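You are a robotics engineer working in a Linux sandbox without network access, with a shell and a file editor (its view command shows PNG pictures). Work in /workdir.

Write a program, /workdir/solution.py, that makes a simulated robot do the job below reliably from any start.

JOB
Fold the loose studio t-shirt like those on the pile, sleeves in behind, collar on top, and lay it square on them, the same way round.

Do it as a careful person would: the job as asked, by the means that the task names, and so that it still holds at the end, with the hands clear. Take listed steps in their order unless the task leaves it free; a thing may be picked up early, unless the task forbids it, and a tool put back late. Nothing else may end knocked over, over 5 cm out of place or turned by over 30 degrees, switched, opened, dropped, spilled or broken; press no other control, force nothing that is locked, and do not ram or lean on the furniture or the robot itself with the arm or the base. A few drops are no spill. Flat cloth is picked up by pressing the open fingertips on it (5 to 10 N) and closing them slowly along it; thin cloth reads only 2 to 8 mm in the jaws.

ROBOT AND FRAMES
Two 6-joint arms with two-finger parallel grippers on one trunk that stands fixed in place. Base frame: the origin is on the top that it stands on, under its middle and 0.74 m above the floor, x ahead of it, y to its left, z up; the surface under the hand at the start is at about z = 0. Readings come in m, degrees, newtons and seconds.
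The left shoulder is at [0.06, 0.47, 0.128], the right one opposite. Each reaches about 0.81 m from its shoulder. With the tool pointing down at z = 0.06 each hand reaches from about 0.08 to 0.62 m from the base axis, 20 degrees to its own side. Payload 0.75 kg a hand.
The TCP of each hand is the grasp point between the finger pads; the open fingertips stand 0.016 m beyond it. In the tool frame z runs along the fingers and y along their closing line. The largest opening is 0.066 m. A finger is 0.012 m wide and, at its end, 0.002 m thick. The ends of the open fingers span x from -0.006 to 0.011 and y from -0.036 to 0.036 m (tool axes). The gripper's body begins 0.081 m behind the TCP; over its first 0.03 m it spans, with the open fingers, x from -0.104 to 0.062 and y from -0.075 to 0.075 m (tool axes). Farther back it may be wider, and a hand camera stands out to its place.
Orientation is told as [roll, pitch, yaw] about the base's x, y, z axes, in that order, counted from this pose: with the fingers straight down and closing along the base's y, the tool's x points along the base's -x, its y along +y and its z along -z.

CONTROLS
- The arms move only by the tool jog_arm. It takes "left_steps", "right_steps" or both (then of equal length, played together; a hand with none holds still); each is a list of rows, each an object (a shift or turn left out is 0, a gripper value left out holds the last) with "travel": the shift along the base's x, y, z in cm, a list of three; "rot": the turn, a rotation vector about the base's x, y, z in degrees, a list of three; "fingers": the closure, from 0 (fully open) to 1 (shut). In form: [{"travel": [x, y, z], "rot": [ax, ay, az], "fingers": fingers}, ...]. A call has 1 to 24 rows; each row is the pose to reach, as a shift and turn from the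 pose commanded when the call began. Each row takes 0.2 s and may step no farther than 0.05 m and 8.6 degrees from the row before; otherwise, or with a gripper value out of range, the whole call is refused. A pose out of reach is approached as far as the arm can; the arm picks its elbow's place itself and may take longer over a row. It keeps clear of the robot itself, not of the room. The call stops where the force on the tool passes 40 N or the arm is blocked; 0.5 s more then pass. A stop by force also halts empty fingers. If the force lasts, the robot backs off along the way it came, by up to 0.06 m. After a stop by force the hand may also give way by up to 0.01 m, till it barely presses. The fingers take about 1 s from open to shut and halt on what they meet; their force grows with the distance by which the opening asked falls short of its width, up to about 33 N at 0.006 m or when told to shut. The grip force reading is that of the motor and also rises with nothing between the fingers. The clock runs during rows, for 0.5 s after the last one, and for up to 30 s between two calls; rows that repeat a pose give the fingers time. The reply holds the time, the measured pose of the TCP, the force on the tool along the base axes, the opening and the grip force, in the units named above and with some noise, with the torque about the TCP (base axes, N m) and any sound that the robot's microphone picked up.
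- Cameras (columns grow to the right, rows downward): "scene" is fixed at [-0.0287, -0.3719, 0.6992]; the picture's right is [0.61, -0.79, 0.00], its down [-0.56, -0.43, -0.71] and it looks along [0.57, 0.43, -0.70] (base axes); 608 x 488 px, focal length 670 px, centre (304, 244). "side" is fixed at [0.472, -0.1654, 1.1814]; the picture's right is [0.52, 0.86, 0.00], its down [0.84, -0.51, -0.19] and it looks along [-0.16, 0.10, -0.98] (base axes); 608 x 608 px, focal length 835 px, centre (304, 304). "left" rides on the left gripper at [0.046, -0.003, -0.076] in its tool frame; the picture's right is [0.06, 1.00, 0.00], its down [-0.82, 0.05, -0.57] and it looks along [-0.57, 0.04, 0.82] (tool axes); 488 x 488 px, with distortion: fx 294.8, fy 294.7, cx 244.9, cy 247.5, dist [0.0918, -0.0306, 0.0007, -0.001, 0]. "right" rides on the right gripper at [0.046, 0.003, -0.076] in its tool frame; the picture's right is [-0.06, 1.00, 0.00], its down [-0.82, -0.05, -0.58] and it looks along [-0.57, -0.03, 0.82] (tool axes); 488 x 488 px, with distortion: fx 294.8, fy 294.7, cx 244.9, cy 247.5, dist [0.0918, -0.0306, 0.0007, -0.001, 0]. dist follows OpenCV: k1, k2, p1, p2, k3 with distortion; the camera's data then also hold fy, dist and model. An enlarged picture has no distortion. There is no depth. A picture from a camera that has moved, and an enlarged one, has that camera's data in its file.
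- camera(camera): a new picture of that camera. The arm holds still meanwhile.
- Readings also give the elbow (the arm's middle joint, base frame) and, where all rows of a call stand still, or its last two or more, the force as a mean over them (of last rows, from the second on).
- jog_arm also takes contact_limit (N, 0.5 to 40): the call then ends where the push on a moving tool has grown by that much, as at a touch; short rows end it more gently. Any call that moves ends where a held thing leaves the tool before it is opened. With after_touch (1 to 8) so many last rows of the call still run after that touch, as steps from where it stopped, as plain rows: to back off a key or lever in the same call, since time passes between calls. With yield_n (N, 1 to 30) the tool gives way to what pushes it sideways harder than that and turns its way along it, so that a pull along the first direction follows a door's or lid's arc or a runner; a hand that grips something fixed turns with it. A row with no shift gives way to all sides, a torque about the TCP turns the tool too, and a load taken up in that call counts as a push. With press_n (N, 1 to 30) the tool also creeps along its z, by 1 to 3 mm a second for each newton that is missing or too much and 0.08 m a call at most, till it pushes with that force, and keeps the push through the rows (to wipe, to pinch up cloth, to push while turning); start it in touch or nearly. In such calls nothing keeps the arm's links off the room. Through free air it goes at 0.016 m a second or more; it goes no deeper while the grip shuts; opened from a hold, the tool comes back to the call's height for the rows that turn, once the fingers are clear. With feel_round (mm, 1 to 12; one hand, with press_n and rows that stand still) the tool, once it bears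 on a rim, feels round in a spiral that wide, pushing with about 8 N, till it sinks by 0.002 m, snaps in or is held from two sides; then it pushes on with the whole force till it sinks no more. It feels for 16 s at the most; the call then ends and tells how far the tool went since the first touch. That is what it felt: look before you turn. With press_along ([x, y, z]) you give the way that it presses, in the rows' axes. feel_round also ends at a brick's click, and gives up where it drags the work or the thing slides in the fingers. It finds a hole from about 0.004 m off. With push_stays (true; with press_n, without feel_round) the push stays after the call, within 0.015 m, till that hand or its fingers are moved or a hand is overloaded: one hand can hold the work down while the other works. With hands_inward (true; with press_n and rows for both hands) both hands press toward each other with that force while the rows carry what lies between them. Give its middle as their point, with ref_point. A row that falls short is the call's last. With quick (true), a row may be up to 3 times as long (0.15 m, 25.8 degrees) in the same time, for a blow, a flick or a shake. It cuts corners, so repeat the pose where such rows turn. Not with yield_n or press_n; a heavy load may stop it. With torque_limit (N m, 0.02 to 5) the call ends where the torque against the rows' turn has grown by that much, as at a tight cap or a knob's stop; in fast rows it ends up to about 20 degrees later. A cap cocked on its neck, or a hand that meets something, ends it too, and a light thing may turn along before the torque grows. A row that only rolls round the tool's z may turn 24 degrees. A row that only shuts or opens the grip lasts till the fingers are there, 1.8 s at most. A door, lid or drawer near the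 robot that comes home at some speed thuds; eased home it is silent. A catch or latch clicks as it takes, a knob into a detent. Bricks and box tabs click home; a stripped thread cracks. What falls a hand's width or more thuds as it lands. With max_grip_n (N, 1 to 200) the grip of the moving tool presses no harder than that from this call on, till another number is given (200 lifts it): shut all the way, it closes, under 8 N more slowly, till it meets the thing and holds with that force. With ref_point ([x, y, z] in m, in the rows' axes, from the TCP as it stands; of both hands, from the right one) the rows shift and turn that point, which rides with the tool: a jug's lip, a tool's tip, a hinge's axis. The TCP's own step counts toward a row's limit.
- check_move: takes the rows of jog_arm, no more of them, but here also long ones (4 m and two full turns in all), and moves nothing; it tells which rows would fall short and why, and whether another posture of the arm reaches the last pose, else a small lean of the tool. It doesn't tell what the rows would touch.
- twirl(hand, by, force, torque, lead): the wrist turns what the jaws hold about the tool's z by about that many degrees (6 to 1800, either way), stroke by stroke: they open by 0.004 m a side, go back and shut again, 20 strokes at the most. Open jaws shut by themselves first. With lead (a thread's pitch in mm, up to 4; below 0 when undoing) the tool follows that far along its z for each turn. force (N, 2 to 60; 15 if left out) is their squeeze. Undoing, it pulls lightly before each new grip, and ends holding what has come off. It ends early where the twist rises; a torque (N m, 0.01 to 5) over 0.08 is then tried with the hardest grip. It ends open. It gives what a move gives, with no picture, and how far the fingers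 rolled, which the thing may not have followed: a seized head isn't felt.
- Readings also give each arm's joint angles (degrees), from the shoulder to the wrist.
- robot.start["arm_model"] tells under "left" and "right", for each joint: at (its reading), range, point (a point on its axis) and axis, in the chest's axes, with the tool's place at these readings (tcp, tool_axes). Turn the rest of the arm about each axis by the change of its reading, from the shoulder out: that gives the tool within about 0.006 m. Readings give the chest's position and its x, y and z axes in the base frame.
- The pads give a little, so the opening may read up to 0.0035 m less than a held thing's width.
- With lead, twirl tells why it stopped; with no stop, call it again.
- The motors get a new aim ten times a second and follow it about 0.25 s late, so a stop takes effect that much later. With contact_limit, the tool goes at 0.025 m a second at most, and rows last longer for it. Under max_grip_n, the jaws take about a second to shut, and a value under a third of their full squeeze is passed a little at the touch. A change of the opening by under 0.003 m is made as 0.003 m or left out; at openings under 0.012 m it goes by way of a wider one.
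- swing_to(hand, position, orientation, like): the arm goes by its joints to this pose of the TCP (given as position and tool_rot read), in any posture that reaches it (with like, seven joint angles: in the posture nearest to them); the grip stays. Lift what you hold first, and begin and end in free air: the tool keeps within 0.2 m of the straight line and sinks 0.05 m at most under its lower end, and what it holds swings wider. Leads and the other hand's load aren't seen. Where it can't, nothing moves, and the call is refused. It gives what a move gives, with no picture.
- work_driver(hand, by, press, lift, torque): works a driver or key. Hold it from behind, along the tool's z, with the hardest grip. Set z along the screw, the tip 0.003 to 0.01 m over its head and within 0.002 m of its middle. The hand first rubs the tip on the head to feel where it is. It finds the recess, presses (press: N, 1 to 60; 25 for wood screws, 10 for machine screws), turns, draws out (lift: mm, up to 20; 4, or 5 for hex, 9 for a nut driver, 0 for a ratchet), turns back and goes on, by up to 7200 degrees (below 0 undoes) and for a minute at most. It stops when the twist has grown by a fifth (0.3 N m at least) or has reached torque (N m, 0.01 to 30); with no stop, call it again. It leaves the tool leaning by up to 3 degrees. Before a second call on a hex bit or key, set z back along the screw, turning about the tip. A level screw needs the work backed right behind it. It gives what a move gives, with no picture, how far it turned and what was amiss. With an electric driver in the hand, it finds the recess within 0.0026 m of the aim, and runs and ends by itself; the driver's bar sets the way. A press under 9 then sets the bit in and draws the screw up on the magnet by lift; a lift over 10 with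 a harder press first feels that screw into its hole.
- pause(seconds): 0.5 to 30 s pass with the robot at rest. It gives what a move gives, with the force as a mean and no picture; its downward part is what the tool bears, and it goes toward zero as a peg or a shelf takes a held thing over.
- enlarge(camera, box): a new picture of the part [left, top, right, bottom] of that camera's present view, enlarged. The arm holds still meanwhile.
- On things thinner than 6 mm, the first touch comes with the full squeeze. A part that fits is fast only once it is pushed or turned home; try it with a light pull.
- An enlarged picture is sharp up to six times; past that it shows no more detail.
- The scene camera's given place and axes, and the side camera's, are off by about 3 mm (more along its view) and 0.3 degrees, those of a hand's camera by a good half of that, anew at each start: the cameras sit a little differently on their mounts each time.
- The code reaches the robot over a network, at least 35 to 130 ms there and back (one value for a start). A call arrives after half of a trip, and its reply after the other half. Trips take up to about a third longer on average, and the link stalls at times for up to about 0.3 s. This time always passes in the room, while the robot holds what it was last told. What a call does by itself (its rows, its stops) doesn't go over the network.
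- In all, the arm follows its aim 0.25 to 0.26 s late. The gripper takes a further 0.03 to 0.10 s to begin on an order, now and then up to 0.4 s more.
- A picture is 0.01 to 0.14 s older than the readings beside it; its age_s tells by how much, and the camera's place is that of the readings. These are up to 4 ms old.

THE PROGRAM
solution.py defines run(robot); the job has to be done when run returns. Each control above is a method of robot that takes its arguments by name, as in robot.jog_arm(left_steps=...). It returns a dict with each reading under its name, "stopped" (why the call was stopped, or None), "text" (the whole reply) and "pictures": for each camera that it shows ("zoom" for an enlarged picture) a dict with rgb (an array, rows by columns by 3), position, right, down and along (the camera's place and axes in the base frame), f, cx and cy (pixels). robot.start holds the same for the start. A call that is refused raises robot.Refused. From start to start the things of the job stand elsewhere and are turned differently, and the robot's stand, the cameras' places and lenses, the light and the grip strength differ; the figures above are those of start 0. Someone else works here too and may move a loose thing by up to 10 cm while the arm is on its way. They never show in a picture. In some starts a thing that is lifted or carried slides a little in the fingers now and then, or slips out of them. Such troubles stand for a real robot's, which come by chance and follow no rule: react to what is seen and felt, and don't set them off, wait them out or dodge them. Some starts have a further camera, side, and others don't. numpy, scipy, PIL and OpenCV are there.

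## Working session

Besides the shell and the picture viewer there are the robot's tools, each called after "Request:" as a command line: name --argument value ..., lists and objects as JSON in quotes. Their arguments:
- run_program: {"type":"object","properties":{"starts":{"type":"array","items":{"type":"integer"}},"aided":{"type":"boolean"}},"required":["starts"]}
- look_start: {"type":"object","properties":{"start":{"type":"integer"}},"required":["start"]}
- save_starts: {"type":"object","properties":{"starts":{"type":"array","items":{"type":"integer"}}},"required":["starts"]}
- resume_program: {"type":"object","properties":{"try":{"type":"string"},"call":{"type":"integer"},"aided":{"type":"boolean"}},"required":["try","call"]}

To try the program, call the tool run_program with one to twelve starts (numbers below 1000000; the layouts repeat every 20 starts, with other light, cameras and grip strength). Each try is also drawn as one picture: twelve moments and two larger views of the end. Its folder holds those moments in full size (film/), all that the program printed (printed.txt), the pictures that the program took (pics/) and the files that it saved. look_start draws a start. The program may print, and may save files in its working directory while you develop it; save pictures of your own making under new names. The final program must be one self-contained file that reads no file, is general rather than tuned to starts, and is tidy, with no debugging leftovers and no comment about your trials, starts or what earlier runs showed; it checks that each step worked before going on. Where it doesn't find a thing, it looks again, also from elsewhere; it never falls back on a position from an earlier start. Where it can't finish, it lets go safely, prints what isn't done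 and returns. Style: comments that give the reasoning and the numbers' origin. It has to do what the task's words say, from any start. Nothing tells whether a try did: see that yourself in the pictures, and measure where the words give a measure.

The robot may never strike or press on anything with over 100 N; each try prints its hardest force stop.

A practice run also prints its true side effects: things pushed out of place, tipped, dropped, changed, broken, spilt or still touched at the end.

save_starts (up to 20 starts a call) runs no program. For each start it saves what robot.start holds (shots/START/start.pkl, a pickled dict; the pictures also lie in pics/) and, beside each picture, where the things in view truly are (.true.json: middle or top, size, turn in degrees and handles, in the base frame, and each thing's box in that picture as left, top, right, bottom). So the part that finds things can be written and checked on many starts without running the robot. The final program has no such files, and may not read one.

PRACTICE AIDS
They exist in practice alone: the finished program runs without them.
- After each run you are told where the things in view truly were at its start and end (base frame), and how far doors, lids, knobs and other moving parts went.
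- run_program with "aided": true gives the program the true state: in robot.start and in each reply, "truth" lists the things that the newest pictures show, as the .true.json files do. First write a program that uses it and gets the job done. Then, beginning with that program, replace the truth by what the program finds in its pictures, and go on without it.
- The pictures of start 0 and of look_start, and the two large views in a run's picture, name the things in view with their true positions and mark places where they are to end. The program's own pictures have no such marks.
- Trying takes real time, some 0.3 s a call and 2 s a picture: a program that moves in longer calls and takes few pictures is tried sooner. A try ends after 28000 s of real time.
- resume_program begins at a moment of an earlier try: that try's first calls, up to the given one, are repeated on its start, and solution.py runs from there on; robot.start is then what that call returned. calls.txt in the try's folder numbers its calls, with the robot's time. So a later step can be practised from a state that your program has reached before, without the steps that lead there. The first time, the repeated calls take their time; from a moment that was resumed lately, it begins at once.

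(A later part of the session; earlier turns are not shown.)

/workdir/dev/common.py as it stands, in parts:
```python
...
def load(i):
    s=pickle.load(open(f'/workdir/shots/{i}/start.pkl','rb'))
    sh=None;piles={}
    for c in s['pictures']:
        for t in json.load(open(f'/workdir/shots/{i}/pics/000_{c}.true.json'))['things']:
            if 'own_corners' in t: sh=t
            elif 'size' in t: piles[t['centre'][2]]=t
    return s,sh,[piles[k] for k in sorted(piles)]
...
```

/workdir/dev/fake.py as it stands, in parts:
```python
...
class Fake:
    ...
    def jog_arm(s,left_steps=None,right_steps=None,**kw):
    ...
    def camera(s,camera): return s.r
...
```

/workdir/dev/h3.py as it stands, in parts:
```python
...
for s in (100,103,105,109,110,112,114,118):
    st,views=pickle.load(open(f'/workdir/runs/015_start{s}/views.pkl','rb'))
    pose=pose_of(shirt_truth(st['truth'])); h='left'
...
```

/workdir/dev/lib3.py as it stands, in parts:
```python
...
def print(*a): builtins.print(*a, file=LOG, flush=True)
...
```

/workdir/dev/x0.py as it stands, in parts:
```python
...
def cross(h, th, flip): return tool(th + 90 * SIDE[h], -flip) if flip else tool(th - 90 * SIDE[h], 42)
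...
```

View /workdir/view/m.png

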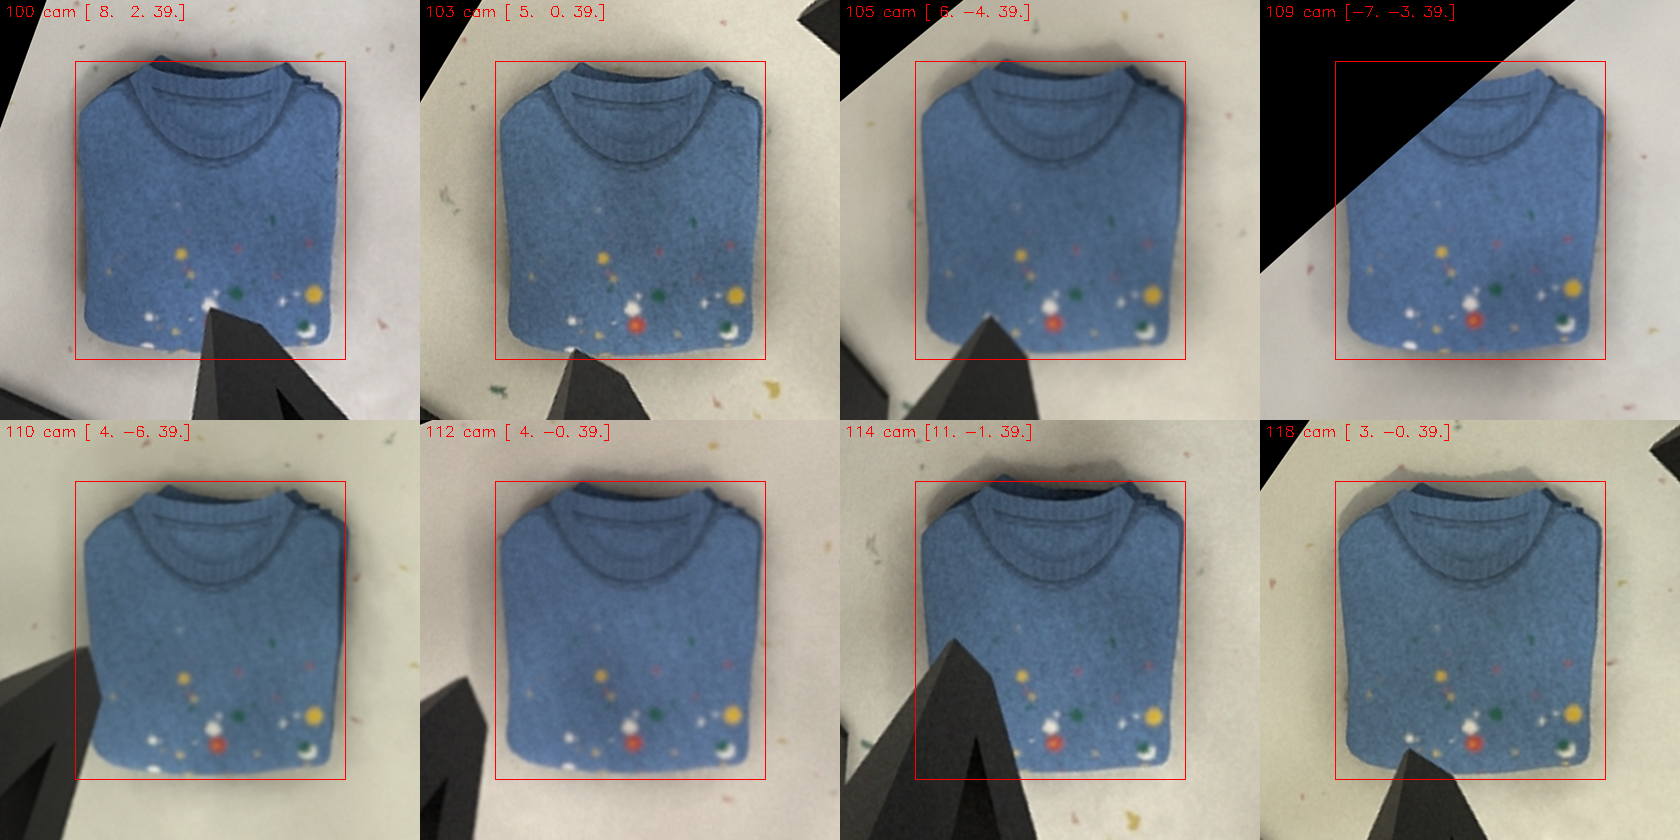

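```bash
cd /workdir; cat runs/*/printed.txt | grep NOTE | sed 's/NOTE [0-9.]* //; s/[0-9]\+\(\.[0-9]\+\)\?/#/g' | sort | uniq -c | sort -rn | cut -c1-330 | head -30; ls runs/014_start1; head -20 runs/014_start1/calls.txt | cut -c1-200; cat runs/014_start1/log.txt | cut -c1-220
```

```text
     11 None ['left hand out of reach, approached as far as the arm can: row # (row #: joint # at its end (# is at the shoulder); short by # m and # degrees)
      8 None ['right hand out of reach, approached as far as the arm can: row # (row #: joint # at its end (# is at the shoulder); short by # m and # degrees
      8 None ["right hand out of reach, approached as far as the arm can: row # (row #: the arm can't take that pose from this posture; short by # m and # de
      2 stopped in row # (right hand): the held thing left the tool; the commanded pose is now the measured one []
      2 None ["left hand out of reach, approached as far as the arm can: row # (row #: the arm would meet the robot's body; short by # m and # degrees)"]
      1 stopped in row # (left hand): the held thing left the tool; the commanded pose is now the measured one []
      1 stopped in row # (left hand): the arm was blocked; the commanded pose is now the measured one []
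      1 None ['right hand out of reach, approached as far as the arm can: row # (row #: joint # at its end (# is at the shoulder); short by # m and # degre
      1 None ['left hand out of reach, approached as far as the arm can: row # (row #: joint # at its end (# is at the shoulder); short by # m and # degrees)'
      1 None ['left hand out of reach, approached as far as the arm can: row # (row #: joint # at its end (# is at the shoulder); short by # m and # degree
      1 None ["left hand out of reach, approached as far as the arm can: row # (row #: the arm can't take that pose from this posture; short by # m and # deg
calls.txt
film
film.png
log.txt
pics
printed.txt
solution.py
1 3.2 s jog_arm
2 4.0 s jog_arm
3 5.5 s jog_arm
4 11.7 s jog_arm
5 12.5 s jog_arm
6 15.6 s jog_arm
7 18.7 s jog_arm
8 21.4 s jog_arm
9 22.4 s jog_arm
10 24.4 s jog_arm
11 26.0 s jog_arm
12 28.0 s jog_arm
13 30.4 s jog_arm
14 30.5 s camera
15 32.5 s jog_arm
16 36.5 s jog_arm
17 38.1 s jog_arm
18 38.9 s jog_arm
19 40.5 s jog_arm
20 48.0 s jog_arm
g0.11
grip_pose left [ 0.2326 -0.0291  0.002 ] (0, 0) 0.0
grip_pose right [ 0.5738 -0.0053  0.002 ] (5, 44) 54.0
t=3.2 left [233. -29.  42.] err=[-0. -0. -0.] w=0.0361 right [574.  -2.  41.] err=[ 1.  3. -1.] w=0.0361
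t=4.0 left [233. -30.  14.] err=[-0. -0. -0.] w=0.0361 right [575.  -5.  16.] err=[1. 1. 2.] w=0.0361
g1 {'left': 0.0048, 'right': 0.0051}
t=15.6 left [149.  -4. 331.] err=[ 1.  4. -6.] w=0.0044 right [491.  -9. 320.] err=[ -4.   0. -17.] w=0.0029
t=18.7 left [ 149. -231.  132.] err=[ 1. -4.  5.] w=0.0044 right [ 493. -209.  152.] err=[-2. -2.  6.] w=0.0029
t=21.4 left [149. -35.  31.] err=[ 0.  1. -3.] w=0.0044 right [497. -30.  40.] err=[ 1.  0. -2.] w=0.0029
t=22.4 left [148.  -6.  15.] err=[-1. -1. -1.] w=0.0044 right [495.  -6.  17.] err=[-1. -1.  1.] w=0.0029
t=26.0 left [147.  27. 111.] err=[-1.  2. -1.] w=0.0304 right [498.   9. 108.] err=[ 2. -0. -3.] w=0.0299
t=28.0 left [315. 240. 218.] err=[-5. -0. -2.] w=0.066
view right [ 0.2458 -0.1981  0.3488] (0, 10) 26.0
t=30.4 right [ 244. -203.  352.] err=[-1. -4.  4.] w=0.066
strip top 0.022 mid 0.007 box (171 90) (-194 84) (-192 -77) (186 -71) own (-194 40) (-189 -8) (98 68) (109 -40) neck (187 3)
strip W 0.161 L 0.378 top 0.022 0.0048 0.0051
t=32.5 right [ 298. -297.  199.] err=[-2.  3. -1.] w=0.066
t=36.5 left [323. 103. 163.] err=[3. 1. 3.] w=0.0601 right [ 327. -240.  162.] err=[ 1. -1.  2.] w=0.0598
t=38.1 left [323. -10.  47.] err=[ 1. -2.  1.] w=0.0601 right [ 324. -127.   46.] err=[ 0.  2. -0.] w=0.0598
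t=38.9 left [322.  -9.  18.] err=[-1. -1.  0.] w=0.0601 right [ 324. -127.   18.] err=[0. 1. 0.] w=0.0598
g2 {'left': 0.0077, 'right': 0.0066}
t=49.8 left [319.  -4.  43.] err=[-3.  1. -7.] w=0.0073 right [ 322. -130.   43.] err=[-2.  1. -7.] w=0.0062
t=52.4 left [497. -20. 221.] err=[-1. -2. -2.] w=0.007 right [ 476. -143.  225.] err=[-1. -1.  2.] w=0.0062
NOTE 54.4 None ['right hand out of reach, approached as far as the arm can: row 7 (row 7: joint 6 at its end (1 is at the shoulder); short by 0.003 m and 1.0 degrees
t=54.4 left [321.  16. 126.] err=[52. -8. 83.] w=0.007 right [ 304. -113.  126.] err=[ 57. -11.  83.] w=0.0059
NOTE 57.2 None ['right hand out of reach, approached as far as the arm can: row 1 (row 1: joint 6 at its end (1 is at the shoulder); short by 0.027 m and 4.0 degrees
t=57.2 left [306.  25. 131.] err=[66. -4. 83.] w=0.0299 right [ 303. -112.  126.] err=[ 85. -16.  78.] w=0.0299
t=58.9 left [299. 117. 261.] err=[-4. -1. 26.] w=0.0299 right [ 270. -199.  239.] err=[-1. -0.  9.] w=0.0299
t=62.9 left [320. 243. 216.] err=[ 1.  4. -4.] w=0.066 right [ 298. -330.  219.] err=[-2. -0. -1.] w=0.066
view right [ 0.2862 -0.1046  0.2925] (0, 0) 16.0
t=64.7 right [ 290. -106.  296.] err=[ 4. -1.  3.] w=0.066
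packet top 0.085 mid 0.025 box (-59 78) (-57 -82) (84 -90) (49 98) own (37 88) (34 -24) (10 2) (23 16) neck (81 -5)
packet W 0.188 L 0.140 top 0.085 mid 0.025 0.0077 0.0066
t=66.7 right [ 358. -249.  198.] err=[-2.  1. -2.] w=0.066
t=68.9 left [335.  29.  48.] err=[-2. -3.  2.] w=0.0561
t=69.9 left [336.  31.  18.] err=[-0. -0. -0.] w=0.0561
t=80.0 left [211.  88. 109.] err=[ 3.  3. -1.] w=0.0068
t=82.7 left [265. 285.  58.] err=[-4. -1. -2.] w=0.0068
t=85.2 left [273. 314. 120.] err=[-4. -1. -0.] w=0.0398
view left [0.2402 0.2077 0.2992] (-75, -15) 8.5
t=88.9 left [240. 211. 299.] err=[ 0.  2. -0.] w=0.066
placed top 0.114 mid 0.061 box (-69 70) (-68 -86) (74 -95) (40 93) own (28 89) (27 -30) (7 -4) (19 24) neck (74 -8)
placed W 0.188 L 0.142 top 0.114 du -0.006 dv -0.005 dth 1 pile moved 0.000 0.0075
grip_pose left [0.242  0.2162 0.041 ] (0, 0) 0.0
t=92.4 left [290. 241.  99.] err=[-1. -2. -2.] w=0.0499
t=102.3 left [269. 168. 101.] err=[ 1.  2. -0.] w=0.0499
view left [0.2402 0.2077 0.2992] (-75, -15) 8.5
t=105.7 left [241. 210. 303.] err=[1. 1. 4.] w=0.066
patted top 0.094 mid 0.057 box (-71 68) (-65 -94) (74 -95) (39 92) own (26 87) (28 -30) (7 -4) (19 24) neck (74 -8)
patted W 0.189 L 0.139 top 0.094 du -0.006 dv -0.007 dth 2 pile moved 0.000 0.0075
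```

```bash
cd /workdir/dev; cat > m1.py <<'E'
import cv2
import numpy as np
from scipy import ndimage, optimize
from scipy.spatial.transform import Rotation

HANDS = ('left', 'right')
SIDE = {'left': 1, 'right': -1}
UP = np.array([0.0, 0.0, 1.0])


class Trouble(Exception):
    """A step went wrong; the text says how."""


# ---------------------------------------------------------------- geometry


def unit(a):
    return a / np.linalg.norm(a)


def axes(heading):
    """Level unit vectors along a heading (degrees from base x) and to its left."""
    c, s = np.cos(np.radians(heading)), np.sin(np.radians(heading))
    return np.array([c, s, 0.0]), np.array([-s, c, 0.0])


def heading_of(a):
    return np.degrees(np.arctan2(a[1], a[0]))


def wrap(angle):
    return (angle + 180) % 360 - 180


def turn(vector):
    """Rotation matrix of a rotation vector in degrees."""
    return cv2.Rodrigues(np.radians(np.asarray(vector, float)))[0]


def turn_between(a, b):
    """Rotation vector (degrees, base axes) that takes orientation a to b."""
    return Rotation.from_matrix(b @ a.T).as_rotvec(degrees=True)


FINGERS_DOWN = np.diag([-1.0, 1.0, -1.0])


def tool(heading, lean=0.0):
    """Tool that closes across the heading, its fingers leaning along it."""
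    return turn(-lean * axes(heading)[1]) @ turn(heading * UP) @ FINGERS_DOWN


def between(start, goal, step):
    """Even steps from start to goal ({hand: (position, rot)}), none over step (m) or a row's turn."""
    spins = {h: turn_between(start[h][1], goal[h][1]) for h in goal}
    count = max(max(np.linalg.norm(goal[h][0] - start[h][0]) / step, np.linalg.norm(spins[h]) / 8.3) for h in goal)
    count = max(1, int(np.ceil(count)))
    for k in np.arange(1, count + 1) / count:
        yield {h: (start[h][0] + k * (goal[h][0] - start[h][0]), turn(k * spins[h]) @ start[h][1]) for h in goal}


# -------------------------------------------------------------------- arms

TIP = 0.016        # fingertips beyond the TCP
OPEN = 0.066       # widest opening
EMPTY = 0.0012     # jaws that read less hold no cloth


class Arm:
    """Kinematics of one arm, and where its soft joints come to rest."""

    # Measured on this type of arm: a joint trails its command by so many degrees in the direction of
    # travel (friction), and sags by so many degrees for each metre of the levers named in trail().
    FRICTION = np.array([0.14, 1.07, 0.32, 0.2, 0.1, 0.0])
    SAG = (-5.2, 6.6, -1.2, 4.3)

    def __init__(self, model, chest):
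        self.joints = [j for j, a in enumerate(model['axis']) if np.any(a)]
        self.zero = np.array(model['at'])[self.joints]
        self.axis = [unit(np.array(model['axis'][j])) for j in self.joints]
        self.point = np.array(model['point'])[self.joints] + chest
        self.tcp = np.array(model['tcp']) + chest
        self.axes = np.array(model['tool_axes']).T
        self.shoulder, elbow, wrist = self.point[[1, 2, 4]]
        self.upper, self.fore, self.hand = (
            np.linalg.norm(d) for d in (elbow - self.shoulder, wrist - elbow, self.tcp - wrist))

    def chain(self, q):
        """TCP, tool axes and the joints' points and axes at joint angles q."""
        rot, shift, points, dirs = np.eye(3), np.zeros(3), [], []
        for axis, point, angle in zip(self.axis, self.point, q - self.zero):
            points.append(rot @ point + shift)
            dirs.append(rot @ axis)
            step = turn(axis * angle)
            shift, rot = rot @ (point - step @ point) + shift, rot @ step
        return rot @ self.tcp + shift, rot @ self.axes, np.array(points), np.array(dirs)

    def misread(self, q, bias):
        """(spin, shift) that take places on the hand as read to the true ones, the joints being off by bias."""
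        read, true = self.chain(q), self.chain(q + bias)
        spin = true[1] @ read[1].T
        return spin, true[0] - spin @ read[0]

    def follow(self, q, tcp, rot):
        """Joint angles for a pose near that of q (damped Newton steps)."""
        for _ in range(3):
            p, r, points, dirs = self.chain(q)
            jac = np.hstack([np.cross(dirs, p - points), dirs]).T
            miss = np.r_[tcp - p, np.radians(turn_between(r, rot))]
            q = q + np.degrees(np.linalg.solve(jac.T @ jac + 1e-4 * np.eye(6), jac.T @ miss))
        return q

    def trail(self, q, drift):
        """Command minus resting place of the TCP; drift is each joint's last direction (-1 to 1)."""
        p, _, points, dirs = self.chain(q)

        def lever(joint, load):
            return np.cross(load - points[joint], UP) @ dirs[joint]
        angles = self.FRICTION * drift
        angles[1] += self.SAG[0] * lever(1, points[2]) + self.SAG[1] * lever(1, points[4])
        angles[2] += self.SAG[2] * lever(2, points[4])
        angles[4] += self.SAG[3] * lever(4, p)
        return np.radians(angles) @ np.cross(dirs, p - points)

    def slack(self, tip, rot):
        """How far (about m) a fingertip pose lies inside the comfortable reach; below 0 it is outside."""
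        wrist = tip - (TIP + self.hand) * rot[:, 2] - self.shoulder
        dist, out = np.linalg.norm(wrist), np.hypot(*wrist[:2])
        spare = self.upper + self.fore - 0.026 - dist      # keep the elbow off its stretched pose
        if spare < -0.02 or dist < 0.1:
            return min(spare, dist - 0.2)
        rise = np.arctan2(wrist[2], out) + np.arccos(
            (self.upper ** 2 + dist ** 2 - self.fore ** 2) / (2 * self.upper * dist))
        elbow = self.upper * np.r_[np.cos(rise) * wrist[:2] / out, np.sin(rise)]
        bend = np.degrees(np.arccos(np.clip(unit(wrist - elbow) @ rot[:, 2], -1, 1)))
        # The wrist bends to 126 degrees and the upper arm sinks to about 10 above level. It must not
        # lean back past upright either: a wall may stand right behind the shoulder.
        return min(spare, (115 - bend) * 0.003, (np.degrees(rise) - 13) * 0.005, (92 - np.degrees(rise)) * 0.004)

    def eased(self, tip, rot):
        """rot, leaned from or toward the shoulder as little as the reach needs."""
        across = axes(heading_of(tip - self.shoulder))[1]
        tries = [turn(-lean * across) @ rot for lean in sorted(range(-30, 71, 2), key=abs)]
        slacks = [self.slack(tip, r) for r in tries]
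        return next((r for r, s in zip(tries, slacks) if s >= 0), tries[int(np.argmax(slacks))])

    def grip(self, tip, heading):
        """Tool in reach of tip whose fingertips both meet the top, as near to tool(heading) as can be."""
        def cost(choice):
            rot = tool(heading + choice[0], choice[1])
            slack = min(self.slack(tip + z * UP, rot) for z in (0, 0.03))
            return 2 * abs(choice[0]) + abs(choice[1]) + 1e4 * max(0, -slack)
        swing, lean = min(((s, l) for s in range(-60, 61, 5) for l in range(-44, 45, 4)), key=cost)
        return tool(heading + swing, lean)

    def lookout(self, target, distance):
        """Fingertip pose from which the hand's camera sees target, as nearly from above as can be."""
        def pose(choice):
            heading = heading_of(target - self.shoulder) + choice[0]
            rot = tool(heading, choice[1])
            # The part of the picture that the fingers leave free lies about 16 degrees ahead of them.
            sight = turn(-16 * axes(heading)[1]) @ rot[:, 2]
            return target - distance * sight - rot @ [0.046, 0, -0.076 - TIP], rot

        def cost(choice):
            tip, rot = pose(choice)
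            cramped = max(0, 0.005 - self.slack(tip, rot)) + max(0, 0.17 - np.hypot(*tip[:2]))   # or by the trunk
            return abs(choice[1] + 16) + 0.1 * abs(choice[0]) + 1e4 * cramped
        return pose(min(((s, l) for s in range(-90, 91, 15) for l in range(-25, 41, 5)), key=cost))


class Hands:
    """Moves the fingertips through given poses, making up for the joints' softness and bias."""

    def __init__(self, robot):
        self.robot, self.reading = robot, robot.start
        chest = np.array(robot.start['chest position'])
        self.arm = {h: Arm(robot.start['arm_model'][h], chest) for h in HANDS}
        self.bias = {h: np.zeros(6) for h in HANDS}        # true minus read joint angles
        self.sent = {h: self.read(h) for h in HANDS}       # the commanded pose
        self.drift = {h: np.zeros(6) for h in HANDS}
        self.offset = {}                                   # what Arm.trail leaves unexplained
        self.holding = set()
        self.learn(HANDS)

    def read(self, hand):
        rot = Rotation.from_euler('xyz', self.reading[hand + '_tool_rot'], degrees=True).as_matrix()
        return np.array(self.reading[hand + '_position'], float), rot @ FINGERS_DOWN

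    def angles(self, hand):
        return np.array(self.reading[hand + '_joint angles'], float)[self.arm[hand].joints]

    def width(self, hand):
        return self.reading[hand + '_grip_width']

    def pose(self, hand):
        """True place of the TCP, and the tool's axes as commanded."""
        spin, shift = self.arm[hand].misread(self.angles(hand), self.bias[hand])
        return spin @ self.read(hand)[0] + shift, spin @ self.sent[hand][1]

    def tip(self, hand):
        tcp, rot = self.pose(hand)
        return tcp + TIP * rot[:, 2], rot

    def learn(self, hands):
        for h in hands:
            self.offset[h] = self.sent[h][0] - self.read(h)[0] - self.arm[h].trail(self.angles(h), self.drift[h])

    def send(self, rows, **options):
        """Run rows, each {hand: (tcp, rot, opening or None)} as read. Gives how many of them ran."""
        hands = list(rows[0])
        for first in range(0, len(rows), 24):
            part = rows[first:first + 24]
            steps = {h + '_steps': [
                {'travel': ((p - self.sent[h][0]) * 100).tolist(), 'rot': turn_between(self.sent[h][1], r).tolist(),
                 **({} if gap is None else {'fingers': float(np.clip(1 - gap / OPEN, 0, 1))})}
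                for p, r, gap in (row[h] for row in part)] for h in hands}
            self.reading = self.robot.jog_arm(**steps, **options)
            if self.reading['stopped'] or 'out of reach' in self.reading['text']:
                for h in HANDS if self.reading['stopped'] else hands:
                    if h in hands:
                        self.sent[h], self.offset[h] = self.read(h), np.zeros(3)
                return first + int(np.argmin(
                    [sum(np.linalg.norm(row[h][0] - self.sent[h][0]) for h in hands) for row in part]))
            self.sent.update({h: part[-1][h][:2] for h in hands})
        return len(rows)

    def plan(self, ways, step, gap):
        """Rows through ways, and for each row the number of the way that it leads to."""
        now = {h: self.pose(h) for h in ways[0]}
        q = {h: self.arm[h].follow(self.angles(h), *now[h]) for h in now}
        last = {h: self.sent[h] for h in now}
        rows, leads_to = [], []
        for number, way in enumerate(ways):
            goal = {}
            for h, (tip, rot) in way.items():
                rot = self.arm[h].eased(tip, rot)
                goal[h] = (tip - TIP * rot[:, 2], rot)
            for poses in between(now, goal, step):
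                aim = {}
                for h, (p, r) in poses.items():
                    arm = self.arm[h]
                    before, q[h] = q[h], arm.follow(q[h], p, r)
                    self.drift[h] = np.clip(self.drift[h] + (q[h] - before) / 0.3, -1, 1)
                    spin, shift = arm.misread(q[h] - self.bias[h], self.bias[h])
                    aim[h] = (spin.T @ (p - shift) + arm.trail(q[h], self.drift[h]) + self.offset[h], spin.T @ r)
                for row in between(last, aim, 0.049):
                    rows.append({h: (*row[h], gap) for h in row})
                    leads_to.append(number)
                last = aim
            now = goal
        return rows, leads_to

    def move(self, *ways, step=0.03, gap=None, free=True):
        """Go through ways, each {hand: (fingertip, rot)}, in rows of about step (m).

        free says that the hands end in free air, so that their miss can be learned from.
        """
        for _ in range(3):
            rows, leads_to = self.plan(ways, step, gap)
            ran = self.send(rows)
            for h in self.holding:
                if self.width(h) < EMPTY:
                    raise Trouble(f'the cloth slipped from the {h} hand')
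            if ran == len(rows):
                if free:
                    self.learn(ways[0])
                return
            if 'force' in (self.reading['stopped'] or ''):
                raise Trouble('a hand met something')
            ways = ways[leads_to[ran]:]
            if len(ways) == 1 and all(np.linalg.norm(self.tip(h)[0] - p) < 0.012 for h, (p, _) in ways[0].items()):
                return
        raise Trouble('a pose is out of reach')

    def fingers(self, hands, *gaps, **options):
        self.send([{h: (*self.sent[h], gap) for h in hands} for gap in gaps], **options)

    def pinch(self, grips, gap, force):
        """From above grips, press the open fingertips on the cloth and close them along it."""
        self.move({h: (p + 0.04 * UP, r) for h, (p, r) in grips.items()}, step=0.04, gap=gap)
        self.move({h: (p + 0.012 * UP, r) for h, (p, r) in grips.items()}, free=False)
        press = dict(press_n=force, press_along=[0, 0, -1])
        self.fingers(grips, *[gap] * 5, **press)
        self.fingers(grips, *np.arange(gap - 0.012, 0.012, -0.012), 0, **press)
        self.fingers(grips, 0)
        self.learn(grips)
        self.holding = set(grips)
        return min(self.width(h) for h in grips)

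    def release(self, gap):
        hands, self.holding = sorted(self.holding), set()
        if hands:
            self.fingers(hands, gap)

E
cat > p1.py <<'E'

# ---------------------------------------------------------------- pictures


class Shape:
    """Outline of a garment, symmetric about its length.

    half: its left half as (along, across) in mm about its middle, the collar ahead;
    levels: heights (m) at which its edge runs; give: share by which its size may differ.
    """

    def __init__(self, half, levels, give):
        corners = np.vstack([half, (np.array(half) * [1, -1])[::-1]])
        self.size, self.levels, self.give = np.ptp(corners, axis=0) / 1000, levels, give
        mask = np.zeros((1000, 1000), np.uint8)
        cv2.fillPoly(mask, [np.round((corners[:, ::-1] + 500) * 16).astype(np.int32)], 1, shift=4)
        depth = ndimage.distance_transform_edt
        self.field = np.where(mask, 1 - depth(mask), depth(1 - mask)) / 1000


# Measured in pictures from above. The strip is the flat shirt with its sides folded away.
COLLAR = [(187.5, 63.5), (199.5, 50), (191.5, 39.5), (185.5, 14.5), (185.5, 0)]
FLAT = Shape([(-199.5, 0), (-199.5, 150), (30.5, 151), (32.5, 155), (18.5, 187), (99.5, 238), (113.5, 221.5),
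              (154.5, 144.5)] + COLLAR, [0.002], 0.003)
STRIP = Shape([(-199.5, 0), (-199.5, 83), (178, 83)] + COLLAR, [0.003, 0.012], 0.1)
FOLDED = [(-95, 0), (-93, 60), (-85, 80), (-70, 83), (66, 87), (78, 78), (95, 50), (93, 0)]
PACKET = Shape(FOLDED, [0.007, 0.02], 0.15)
PILE = Shape(FOLDED, [0.006, 0.02, 0.034], 0.01)
PILE_TOP = 0.041   # two shirts of 0.02 m
PLACED = Shape(FOLDED, [PILE_TOP + z for z in PACKET.levels], 0.03)


class Piece:
    """A shape laid on the top: its middle, the heading of its collar, and its size."""

    def __init__(self, shape, values):
        self.shape, self.values = shape, np.array(values, float)
        x, y, self.heading, self.length, self.width = values
        self.centre = np.array([x, y, 0.0])
        self.along, self.across = axes(self.heading)

    def at(self, along, across, z=0.0):
        return self.centre + along * self.along + across * self.across + z * UP

    def distance(self, points):
        """Of points from the outline; above 0 outside."""
        local = (points - self.centre) @ np.array([self.along, self.across]).T
        cells = local * self.shape.size / [self.length, self.width] * 1000 + 500
        return ndimage.map_coordinates(self.shape.field, cells.T, order=1, mode='nearest')

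    def passing(self, place, rays):
        """How far outside the piece rays from place pass."""
        return np.min([self.distance(place + rays * ((z - place[2]) / rays[:, 2:])) for z in self.shape.levels], 0)


class View:
    """One picture: what is cloth in it, and the rays of the cloth's outline in the camera's axes."""

    def __init__(self, camera, picture, angles):
        self.camera, self.angles = camera, angles
        self.place = np.array(picture['position'], float)
        self.axes = np.array([picture[k] for k in ('right', 'down', 'along')], float).T
        self.lens = np.array([[picture['f'], 0, picture['cx'] - 0.5],
                              [0, picture.get('fy', picture['f']), picture['cy'] - 0.5], [0, 0, 1]])
        self.dist = np.array(picture.get('dist', np.zeros(5)), float)
        smooth = cv2.GaussianBlur(picture['rgb'].astype(np.float32), (0, 0), 1.0)
        # White balance on the brightest third of the picture that is not cloth: the top and the walls.
        light = np.where(smooth[..., 2] > 1.35 * smooth[..., 0], 0, smooth.sum(2))
        colour = smooth / np.median(smooth[light >= np.percentile(light[light > 0], 60)], axis=0)
        red, blue = colour[..., 0], colour[..., 2]
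        # Relative to that white the cloth has red 0.4 and blue 0.85; the robot stays under 0.4 in all.
        cloth = (blue - red > 0.16) & (blue > 1.35 * red)
        dark = (colour.max(2) < 0.42) & (blue - red < 0.1)
        hidden = ndimage.binary_dilation(dark, np.ones((9, 9)), border_value=1)
        patches = cv2.findContours(cloth.astype(np.uint8), cv2.RETR_EXTERNAL, cv2.CHAIN_APPROX_NONE)[0]
        patches = [c for c in patches if cv2.contourArea(c) > 150]
        filled = cv2.drawContours(np.zeros(cloth.shape, np.uint8), patches, -1, 1, -1)
        self.evidence = np.where(hidden, 0, 2.0 * filled - 1)      # 1 cloth, -1 bare, 0 not seen
        edge = np.vstack([np.zeros((0, 2), int)] + [c[::6, 0] for c in patches])
        edge = edge[~hidden[edge[:, 1], edge[:, 0]]].astype(float)
        flat = cv2.undistortPoints(edge[:, None], self.lens, self.dist)[:, 0] if len(edge) else edge
        self.rays = np.c_[flat, np.ones(len(flat))]

    def sample(self, points):
        """The evidence at points given in the camera's axes."""
        ahead = points[:, 2] > 0.7 * np.hypot(points[:, 0], points[:, 1])    # the lens model holds no wider
        values = np.zeros(len(points))
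        if ahead.any():
            pixels = cv2.projectPoints(points[ahead], np.zeros(3), np.zeros(3), self.lens, self.dist)[0][:, 0]
            values[ahead] = ndimage.map_coordinates(self.evidence, pixels.T[::-1], order=0)
        return values


def grid(x_range, y_range, cell):
    x, y = np.meshgrid(np.arange(*x_range, cell), np.arange(*y_range, cell), indexing='ij')
    return np.stack([x, y, 0 * x], -1)


class Eyes:
    """Finds garments in pictures, and from the flat shirt's outline how far off the cameras are."""

    # Spread of a camera's errors: turn (degrees) and shift (m) on its mount, then the joints' bias.
    FIXED = np.array([0.3] * 3 + [0.003] * 3)
    CARRIED = np.array([0.2] * 3 + [0.002] * 3 + [0.8, 0.7, 1.0, 2.5, 1.6, 2.8])

    def __init__(self, robot, hands):
        self.robot, self.hands = robot, hands
        self.spread = {c: self.CARRIED if c in HANDS else self.FIXED for c in robot.start['pictures']}
        self.error = {c: 0 * s for c, s in self.spread.items()}
        self.fixed = [c for c in self.spread if c not in HANDS]

    def view(self, camera, reply):
        return View(camera, reply['pictures'][camera], self.hands.angles(camera) if camera in HANDS else None)

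    def look(self, *cameras):
        return [self.view(c, self.robot.camera(camera=c)) for c in cameras]

    def stand(self, view, error=None):
        """True place and axes of a view's camera."""
        error = self.error[view.camera] if error is None else error
        place, frame = view.place + view.axes @ error[3:6], view.axes @ turn(error[:3])
        if view.camera in HANDS:
            spin, shift = self.hands.arm[view.camera].misread(view.angles, error[6:])
            place, frame = spin @ place + shift, spin @ frame
        return place, frame

    def misses(self, view, pieces, error=None):
        """For each of the pieces, how far outside it the outline seen in a view runs."""
        place, frame = self.stand(view, error)
        rays = view.rays @ frame.T
        rays[:, 2] = np.minimum(rays[:, 2], -0.01)
        return np.array([p.passing(place, rays) for p in pieces])

    def search(self, shape, views, headings, others=()):
        """The place that suits shape best anywhere on the top, or None if none shows half of it."""
        cell, reach = 0.006, shape.size.max() * 0.6 + 0.03
        top = grid((-0.3, 1.0), (-0.8, 0.8), cell)
        points = top.reshape(-1, 3)
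        seen = np.zeros(len(points))
        for view in views:
            place, frame = self.stand(view)
            seen += view.sample((points + shape.levels[-1] * UP - place) @ frame)
        for other in others:
            seen[other.distance(points) < 0.01] = 0
        seen = np.sign(seen).reshape(top.shape[:2]).astype(np.float32)
        patch = grid((-reach, reach), (-reach, reach), cell)
        best, found = 0.5, None
        for heading in headings:
            # Cloth counts for it inside the outline, and against it in a rim of 0.025 m around.
            d = Piece(shape, [0, 0, heading, *shape.size]).distance(patch.reshape(-1, 3)).reshape(patch.shape[:2])
            weights = ((d < 0) * 1.0 - ((d >= 0) & (d < 0.025))).astype(np.float32)
            scores = cv2.matchTemplate(seen, weights, cv2.TM_CCORR) / np.abs(weights).sum()
            if scores.max() > best:
                corner = top[np.unravel_index(scores.argmax(), scores.shape)]
                best, found = scores.max(), Piece(shape, [*(corner[:2] + reach), heading, *shape.size])
        return found

    def fit(self, views, pieces, others=(), cameras=()):
        """pieces, moved so that they and the others give the outlines seen; the cameras named are set right too."""
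        start = [p.values for p in pieces] + [0 * self.spread[c] for c in cameras]
        spread = [np.r_[0.05, 0.05, 20, p.shape.give * p.shape.size] for p in pieces]
        spread += [self.spread[c] for c in cameras]
        cuts = np.cumsum([len(s) for s in start])[:-1]

        def unpack(x):
            parts = [a + b * s for a, b, s in zip(start, np.split(x, cuts), spread)]
            return [Piece(p.shape, v) for p, v in zip(pieces, parts)], dict(zip(cameras, parts[len(pieces):]))

        def residuals(x, scale):
            moved, errors = unpack(x)
            d = np.concatenate([self.misses(v, moved + list(others), errors.get(v.camera)).min(0) for v in views])
            # An edge is good to about 0.003 m; what lies much farther off than scale is something else.
            return np.r_[d / np.sqrt(1 + (d / scale) ** 2) / 0.003, x]
        x = np.concatenate([np.zeros(5 * len(pieces))] + [self.error[c] / self.spread[c] for c in cameras])
        for scale in (0.03, 0.008):
            # The unknowns are shifted from zero so that the solver's relative steps have a useful size.
            x = optimize.least_squares(lambda y: residuals(y - 100, scale), x + 100, diff_step=1e-4,
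                                       ftol=1e-4, max_nfev=30).x - 100
        pieces, errors = unpack(x)
        self.error.update(errors)
        self.hands.bias.update({h: self.error[h][6:] for h in HANDS})
        return pieces

    def aim(self, view, piece):
        """First guess at a wrist's bias: the one that lays the view's outline best on piece."""
        def cost(error):
            return np.minimum(np.abs(self.misses(view, [piece], error)), 0.04).sum()
        steps = range(-8, 9, 2)
        self.error[view.camera] = min((np.r_[np.zeros(9), a, b, c] for a in steps for b in steps for c in (-5, 0, 5)),
                                      key=cost)

    def agreement(self, views, piece, others=()):
        """Share of the outline seen around piece that runs within 0.012 m of it."""
        d = np.hstack([self.misses(v, [piece, *others]) for v in views])
        own = d[0][(d.argmin(0) == 0) & (d[0] < 0.1)]
        return np.mean(np.abs(own) < 0.012) if len(own) > 15 else 0.0

    def find(self, shape, views, headings, others=()):
        piece = self.search(shape, views, headings, others)
        return piece and self.fit(views, [piece], others)[0]

E
cat > t2.py <<'E'
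import pickle,sys,time
exec(open('m1.py').read()); exec(open('p1.py').read())
from common import frame
np.set_printoptions(precision=4, suppress=True, linewidth=200)
def shirt_truth(tr): return [t for t in tr if 'own_corners' in t][0]
class R: pass
for s in (100,103,105,107,109,110,112,114,118,126):
    st,W=pickle.load(open(f'/workdir/runs/015_start{s}/views.pkl','rb'))
    o,u,v=frame(shirt_truth(st['truth'])); c=o+0.1995*u; yaw=heading_of(u)
    r=R(); r.start=st; b=Hands(r); e=Eyes(r,b); t0=time.process_time()
    V0=[e.view(c_,st) for c_ in st['pictures']]; V=[View(w['cam'],w['pic'],w['q']) for w in W]
    fixed=[v for v in V0 if v.camera not in HANDS]
    sh=e.find(FLAT,fixed,range(-180,180,10)); e0=np.r_[1000*(sh.centre[:2]-c),sh.heading-yaw]
    e.aim(V[4],sh); e.aim(V[8],sh)
    views=V0+[V[4],V[8],V[9],V[12]]
    sh,=e.fit(views,[sh],cameras=list(e.spread))
    pile=e.find(PILE,views,range(-180,180,10),[sh])
    pl=sorted([t for w in W for t in w['truth'] if 'size' in t],key=lambda t:t['centre'][2])[-1]; py=(pl['yaw']+180)%180-90
    print(s,len(fixed),'first',e0.round(1),'then',np.r_[1000*(sh.centre[:2]-c),sh.heading-yaw,1000*sh.length,1000*sh.width].round(1),'agree %.2f'%e.agreement(views,sh,[pile] if pile else []),
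      'pile',pile and np.r_[1000*(pile.centre-pl['centre'])[:2],pile.heading-py,1000*pile.length,1000*pile.width].round(1),pile and '%.2f'%e.agreement(views,pile,[sh]),'t %.1f'%(time.process_time()-t0))
    print('     ',*[b.bias[h].round(1) for h in HANDS])
E
OMP_NUM_THREADS=1 python3 t2.py
```

```text
100 2 first [ 2.6 -3.1 -0.1] then [  1.9   1.    0.  397.4 473.9] agree 0.99 pile [  0.7  -3.   -1.2 182.8 166.1] 0.88 t 4.0
      [-1.2 -0.5  0.6  2.6 -1.2  1.2] [ 0.4  0.1 -0.3 -1.3 -0.9  1. ]
103 2 first [0.2 0.7 0.2] then [  0.5   2.8   0.5 398.4 475.2] agree 0.98 pile [ -2.4  -0.3  -0.8 186.6 170.5] 0.98 t 3.8
      [-0.4 -0.5  0.7 -0.3 -0.4 -1.2] [-0.5 -0.  -0.9  2.   1.4 -1.3]
105 2 first [-4.1  1.1 -0.1] then [  0.1   0.5   0.3 395.3 472.4] agree 0.99 pile [-288.9  974.4    2.4  182.3  168. ] 0.98 t 3.4
      [-0.   0.   0.5 -0.4 -0.8 -4.6] [-0.4  0.7 -0.6 -1.3  0.8  6. ]
107 2 first [ 0.9 -1.   0.6] then [ 10.9 -10.8  -0.6 398.8 475. ] agree 0.99 pile [ 13.5 -14.1  -1.3 180.2 167.6] 0.93 t 4.7
      [-0.9  0.2 -1.1  4.1 -3.   0.6] [-0.5  0.3 -0.7 -3.8 -0.2 -5.2]
109 2 first [-5.1 -1.5  0.1] then [  0.5   1.2   0.1 395.2 472.8] agree 0.98 pile [ -1.8  -4.9  -1.5 179.  168.3] 0.91 t 4.0
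      [ 0.4 -0.2  0.7 -1.3 -1.3 -1.7] [-0.3  0.4 -0.3 -0.2  1.2 -2. ]
110 2 first [1.9 0.4 0.1] then [ -4.2   2.6   0.4 398.  474.9] agree 0.99 pile [ -1.5  -3.    1.2 183.  169.4] 0.98 t 3.7
      [ 0.   0.2  0.1 -3.7  2.3 -3.8] [-1.  -0.   0.1  2.   1.9 -0.4]
112 2 first [3.3 0.3 0.1] then [ -0.2   1.4   0.2 397.9 474.5] agree 1.00 pile [  0.2  -0.5  -0.9 179.3 170.7] 0.95 t 3.7
      [-0.5  0.1  0.4 -1.8  1.6  2.3] [-0.2  0.1 -0.3 -1.4  1.4 -2.5]
114 2 first [-2.9  1.6 -0.3] then [ -0.6   4.8   0.2 396.3 473.4] agree 1.00 pile [ -2.4  -0.2  -0.1 179.8 168. ] 0.92 t 3.8
      [ 0.2 -0.4  0.1 -2.1  1.  -2.3] [-0.9  0.1 -0.1  3.  -0.4  1.7]
118 2 first [ 3.8 -0.4  0.3] then [  2.8   5.3   0.4 399.2 476.6] agree 0.99 pile [  0.5   1.8  -0.1 182.4 169.9] 0.99 t 2.1
      [ 1.  -0.  -0.4 -4.3  0.2  1.9] [-0.5 -0.2 -0.2  2.4 -0.5  0.6]
126 2 first [-1.7 -0.8  0.8] then [  1.7   0.7   0.1 399.2 475.8] agree 0.99 pile [-388.4  974.7  -78.   181.5  177.9] 0.85 t 2.4
      [-0.1 -0.2 -0.2 -0.2 -0.9 -1.9] [ 0.5  0.9 -0.9 -5.5  0.3 -2.2]
```

```bash
cd /workdir/dev; cat > t3.py <<'E'
import pickle,sys,time
exec(open('m1.py').read()); exec(open('p1.py').read())
from common import frame
np.set_printoptions(precision=4, suppress=True, linewidth=200)
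def shirt_truth(tr): return [t for t in tr if 'own_corners' in t][0]
class R: pass
Eyes.CARRIED=np.array([0.15] * 3 + [0.0015] * 3 + [2,2,2,4,3,4])
B=[]
for s in (100,103,105,107,109,110,112,114,118,126):
    st,W=pickle.load(open(f'/workdir/runs/015_start{s}/views.pkl','rb'))
    o,u,v=frame(shirt_truth(st['truth'])); c=o+0.1995*u; yaw=heading_of(u)
    r=R(); r.start=st; b=Hands(r); e=Eyes(r,b); t0=time.process_time()
    V0=[e.view(c_,st) for c_ in st['pictures']]; V=[View(w['cam'],w['pic'],w['q']) for w in W]
    sh=Piece(FLAT,[*c,yaw,*FLAT.size])
    e.aim(V[4],sh); e.aim(V[8],sh)
    views=V0+V
    pl=sorted([t for w in W for t in w['truth'] if t.get('size',[0])[0]==0.18],key=lambda t:t['centre'][2])[-1]; py=(pl['yaw']+180)%180-90
    pile=Piece(PILE,[*pl['centre'][:2],py,*PILE.size])
    e.fit(views,[],[sh,pile],cameras=list(e.spread))
    print(s,'agree %.2f'%e.agreement(views,sh,[pile]),'fixed',*[(e.error[c]*[1,1,1,1000,1000,1000]).round(1) for c in e.fixed])
    for h in HANDS:
        arm=b.arm[h]; out=[]
        for tgt in (b.read(h)[0],[0.33,-0.05,0.016],[0.3,SIDE[h]*0.25,0.016],[0.45,SIDE[h]*0.47,0.1]):
            q=b.angles(h); p0=b.read(h)[0]
            for k in np.linspace(0,1,10): q=arm.follow(q,p0+(np.array(tgt)-p0)*k,tool(0))
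            S,t=arm.misread(q,b.bias[h]); p=arm.chain(q)[0]; out.append((1000*(S@p+t-p)).round())
        print('    ',b.bias[h].round(1),(e.error[h][:6]*[1,1,1,1000,1000,1000]).round(1),*out); B.append(np.r_[b.bias[h],np.ravel(out)])
B=np.array(B); print(np.sqrt((B**2).mean(0)).round(1)); print(np.corrcoef(B[:,:6].T).round(2))
E
OMP_NUM_THREADS=1 python3 t3.py
```

```text
100 agree 0.99 fixed [ 0.5 -0.4  0.4  1.7 -1.2 -9. ] [-0.2  0.1  0.1 -1.2  0.  -4.6]
     [-0.9  0.2 -0.6  2.4 -0.3  1.5] [-0.5 -0.2 -0.1 -0.7 -1.6 -4.8] [ 2. -2.  1.] [ 2. -2.  1.] [ 3. -4.  1.] [ 4. -2.  2.]
     [ 0.4  0.3 -0.7 -1.2 -0.5  1.5] [-0.2 -0.1 -0.1  0.3 -2.1 -0.4] [4. 2. 2.] [3. 4. 1.] [5. 4. 1.] [ 5. -1.  2.]
103 agree 0.98 fixed [ 0.2  0.  -0.2 -1.   0.2  4.1] [ 0.1 -0.3  0.4  2.8 -0.3 -4.7]
     [ 0.1  0.  -0.1 -0.7 -0.1 -1.2] [ 0.2 -0.2 -0.1  2.2  0.5  0.9] [2. 1. 0.] [1. 0. 0.] [1. 0. 0.] [1. 2. 0.]
     [-1.   0.1 -1.3  2.3  1.9 -1.1] [-0.1  0.  -0.   0.1 -2.1 -2.3] [-3. -1.  6.] [ 2. -0.  5.] [2. 2. 5.] [0. 0. 6.]
105 agree 0.99 fixed [  0.9  -0.6   0.7   6.1   2.  -13.5] [-0.1 -0.2 -0.1 -0.6  0.2 -3.9]
     [ 0.   0.4 -0.9 -0.5  0.4 -4.9] [-0.2 -0.1 -0.1  0.6 -1.5 -0.7] [ 2. -1.  1.] [ 2. -0.  0.] [ 4. -2.  1.] [3. 1. 1.]
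     [ 0.1  0.3 -0.7 -1.4  1.2  6.9] [ 0.3  0.  -0.  -0.3  2.6  0.8] [ 1. -4.  2.] [ 2. -2.  1.] [ 2. -2.  1.] [-0. -4.  2.]
107 agree 1.00 fixed [ 0.3 -0.2  0.8  3.4  4.4 -6.8] [ 0.   0.  -0.   0.8  1.3 -2.6]
     [-0.7  0.5 -2.9  4.5  0.   1.5] [-1.6  0.   0.1  1.3 -9.2 -0.8] [ -4. -10.  11.] [ -3. -13.  11.] [  9. -19.   9.] [ 16. -10.  12.]
     [ 1.2 -0.5  0.5 -3.5 -0.8 -3.8] [-0.1  0.  -0.1  1.1 -0.4 -1.4] [ 3. -4.  1.] [1. 1. 2.] [ 2. -1.  1.] [ 0. -3.  1.]
109 agree 0.99 fixed [ 0.5 -0.1  0.7  4.7 -0.7 -7.1] [-0.1  0.  -0.2 -0.   0.9 -1.7]
     [ 0.7  1.2 -2.6 -1.5  1.1 -1.4] [-0.3 -0.1 -0.  -0.9 -1.7 -0.4] [ 1. -4.  3.] [-0. -4.  1.] [ 8. -8.  3.] [ 9. -0.  4.]
     [-0.7  0.2 -1.   0.   1.8 -2.1] [-0.3  0.1  0.  -1.1 -5.3 -1. ] [ 1. -5.  4.] [ 4. -4.  3.] [ 3. -3.  2.] [-1. -5.  3.]
110 agree 1.00 fixed [ 1.3 -0.1  0.  -2.4 16.9 -4.4] [-0.1 -0.  -0.1 -1.1 -0.4 -6.6]
     [ 0.9  1.4 -2.3 -4.7  3.8 -3.6] [ 0.3 -0.3 -0.2  2.   1.8  0.1] [5. 9. 1.] [ 4. 10. -2.] [6. 5. 2.] [-1. 10.  2.]
     [-1.5  0.1 -0.4  1.9  2.2 -0.2] [-0.1  0.1  0.   0.5 -0.6  1.6] [-2. -7.  2.] [ 3. -8.  2.] [-1. -6.  1.] [-5. -4.  2.]
112 agree 1.00 fixed [  0.1  -0.6   0.7   6.3   2.6 -10.4] [-0.   0.1 -0.1 -0.2  0.6 -8.2]
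     [ 0.3  1.  -1.6 -2.6  3.2  2.7] [-0.1 -0.2 -0.1  1.3  1.6  1. ] [-3.  7.  3.] [ 2.  9. -2.] [2. 5. 1.] [-3.  6.  1.]
     [-0.3 -0.5  0.6 -1.3  1.  -1.8] [-0.2  0.1  0.  -1.7  1.  -1.1] [-2. -8. -1.] [ 2. -8.  1.] [-2. -8.  0.] [-6. -6.  0.]
114 agree 1.00 fixed [  0.2  -0.5   0.6   6.5  -2.2 -14.2] [-0.1 -0.2 -0.2 -1.3  0.7 -5. ]
     [ 0.6  0.4 -0.9 -2.4  1.3 -2.3] [ 0.  -0.2 -0.1 -0.7 -0.1 -2.6] [2. 3. 2.] [1. 3. 1.] [3. 2. 1.] [0. 4. 2.]
     [-0.9 -0.3 -0.1  2.9  0.3  1.9] [-0.5  0.1  0.1 -2.9 -0.9 -0.3] [-4.  3.  3.] [-1.  1.  3.] [-2.  2.  2.] [-0.  3.  3.]
118 agree 0.99 fixed [-0.1 -0.5  0.5  7.6 -0.5 -6. ] [ 0.1  0.1  0.2  0.6 -0.4 -0.2]
     [ 1.4  1.3 -2.2 -4.4  0.9  2. ] [ 0.1  0.   0.1 -1.7 -0.1 -2.1] [ 5. -2.  1.] [ 2. -2. -1.] [10. -4.  2.] [9. 4. 2.]
     [-0.8 -0.8  0.5  2.6 -0.4  1. ] [-0.4  0.1  0.  -3.6 -3.7 -3.5] [-4.  2.  3.] [-1.  1.  5.] [-2.  1.  3.] [-1.  3.  3.]
126 agree 0.99 fixed [-0.  -0.3  0.5  7.2  0.6 -4.9] [ 0.3  0.2 -0.1  1.7  0.4 -2.9]
     [ 0.1  0.1 -0.4 -0.4 -0.7 -1.7] [-0.3 -0.2 -0.  -0.2 -1.1 -2.7] [ 3. -3.  1.] [ 2. -3.  1.] [ 4. -3.  1.] [5. 1. 1.]
     [ 1.3  0.7 -0.7 -5.5  0.7 -1. ] [ 0.3  0.  -0.   0.1  3.  -0.1] [ 9. -6. -0.] [ 6. -3. -2.] [ 6. -4. -1.] [ 1. -9. -1.]
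[0.8 0.7 1.3 2.8 1.5 2.7 3.6 5.  3.4 2.6 5.3 3.3 4.6 5.8 2.7 5.3 4.9 3.6]
[[ 1.    0.5  -0.21 -0.9  -0.01 -0.18]
 [ 0.5   1.   -0.85 -0.51  0.57  0.02]
 [-0.21 -0.85  1.    0.09 -0.46 -0.09]
 [-0.9  -0.51  0.09  1.   -0.28  0.23]
 [-0.01  0.57 -0.46 -0.28  1.   -0.02]
 [-0.18  0.02 -0.09  0.23 -0.02  1.  ]]
```

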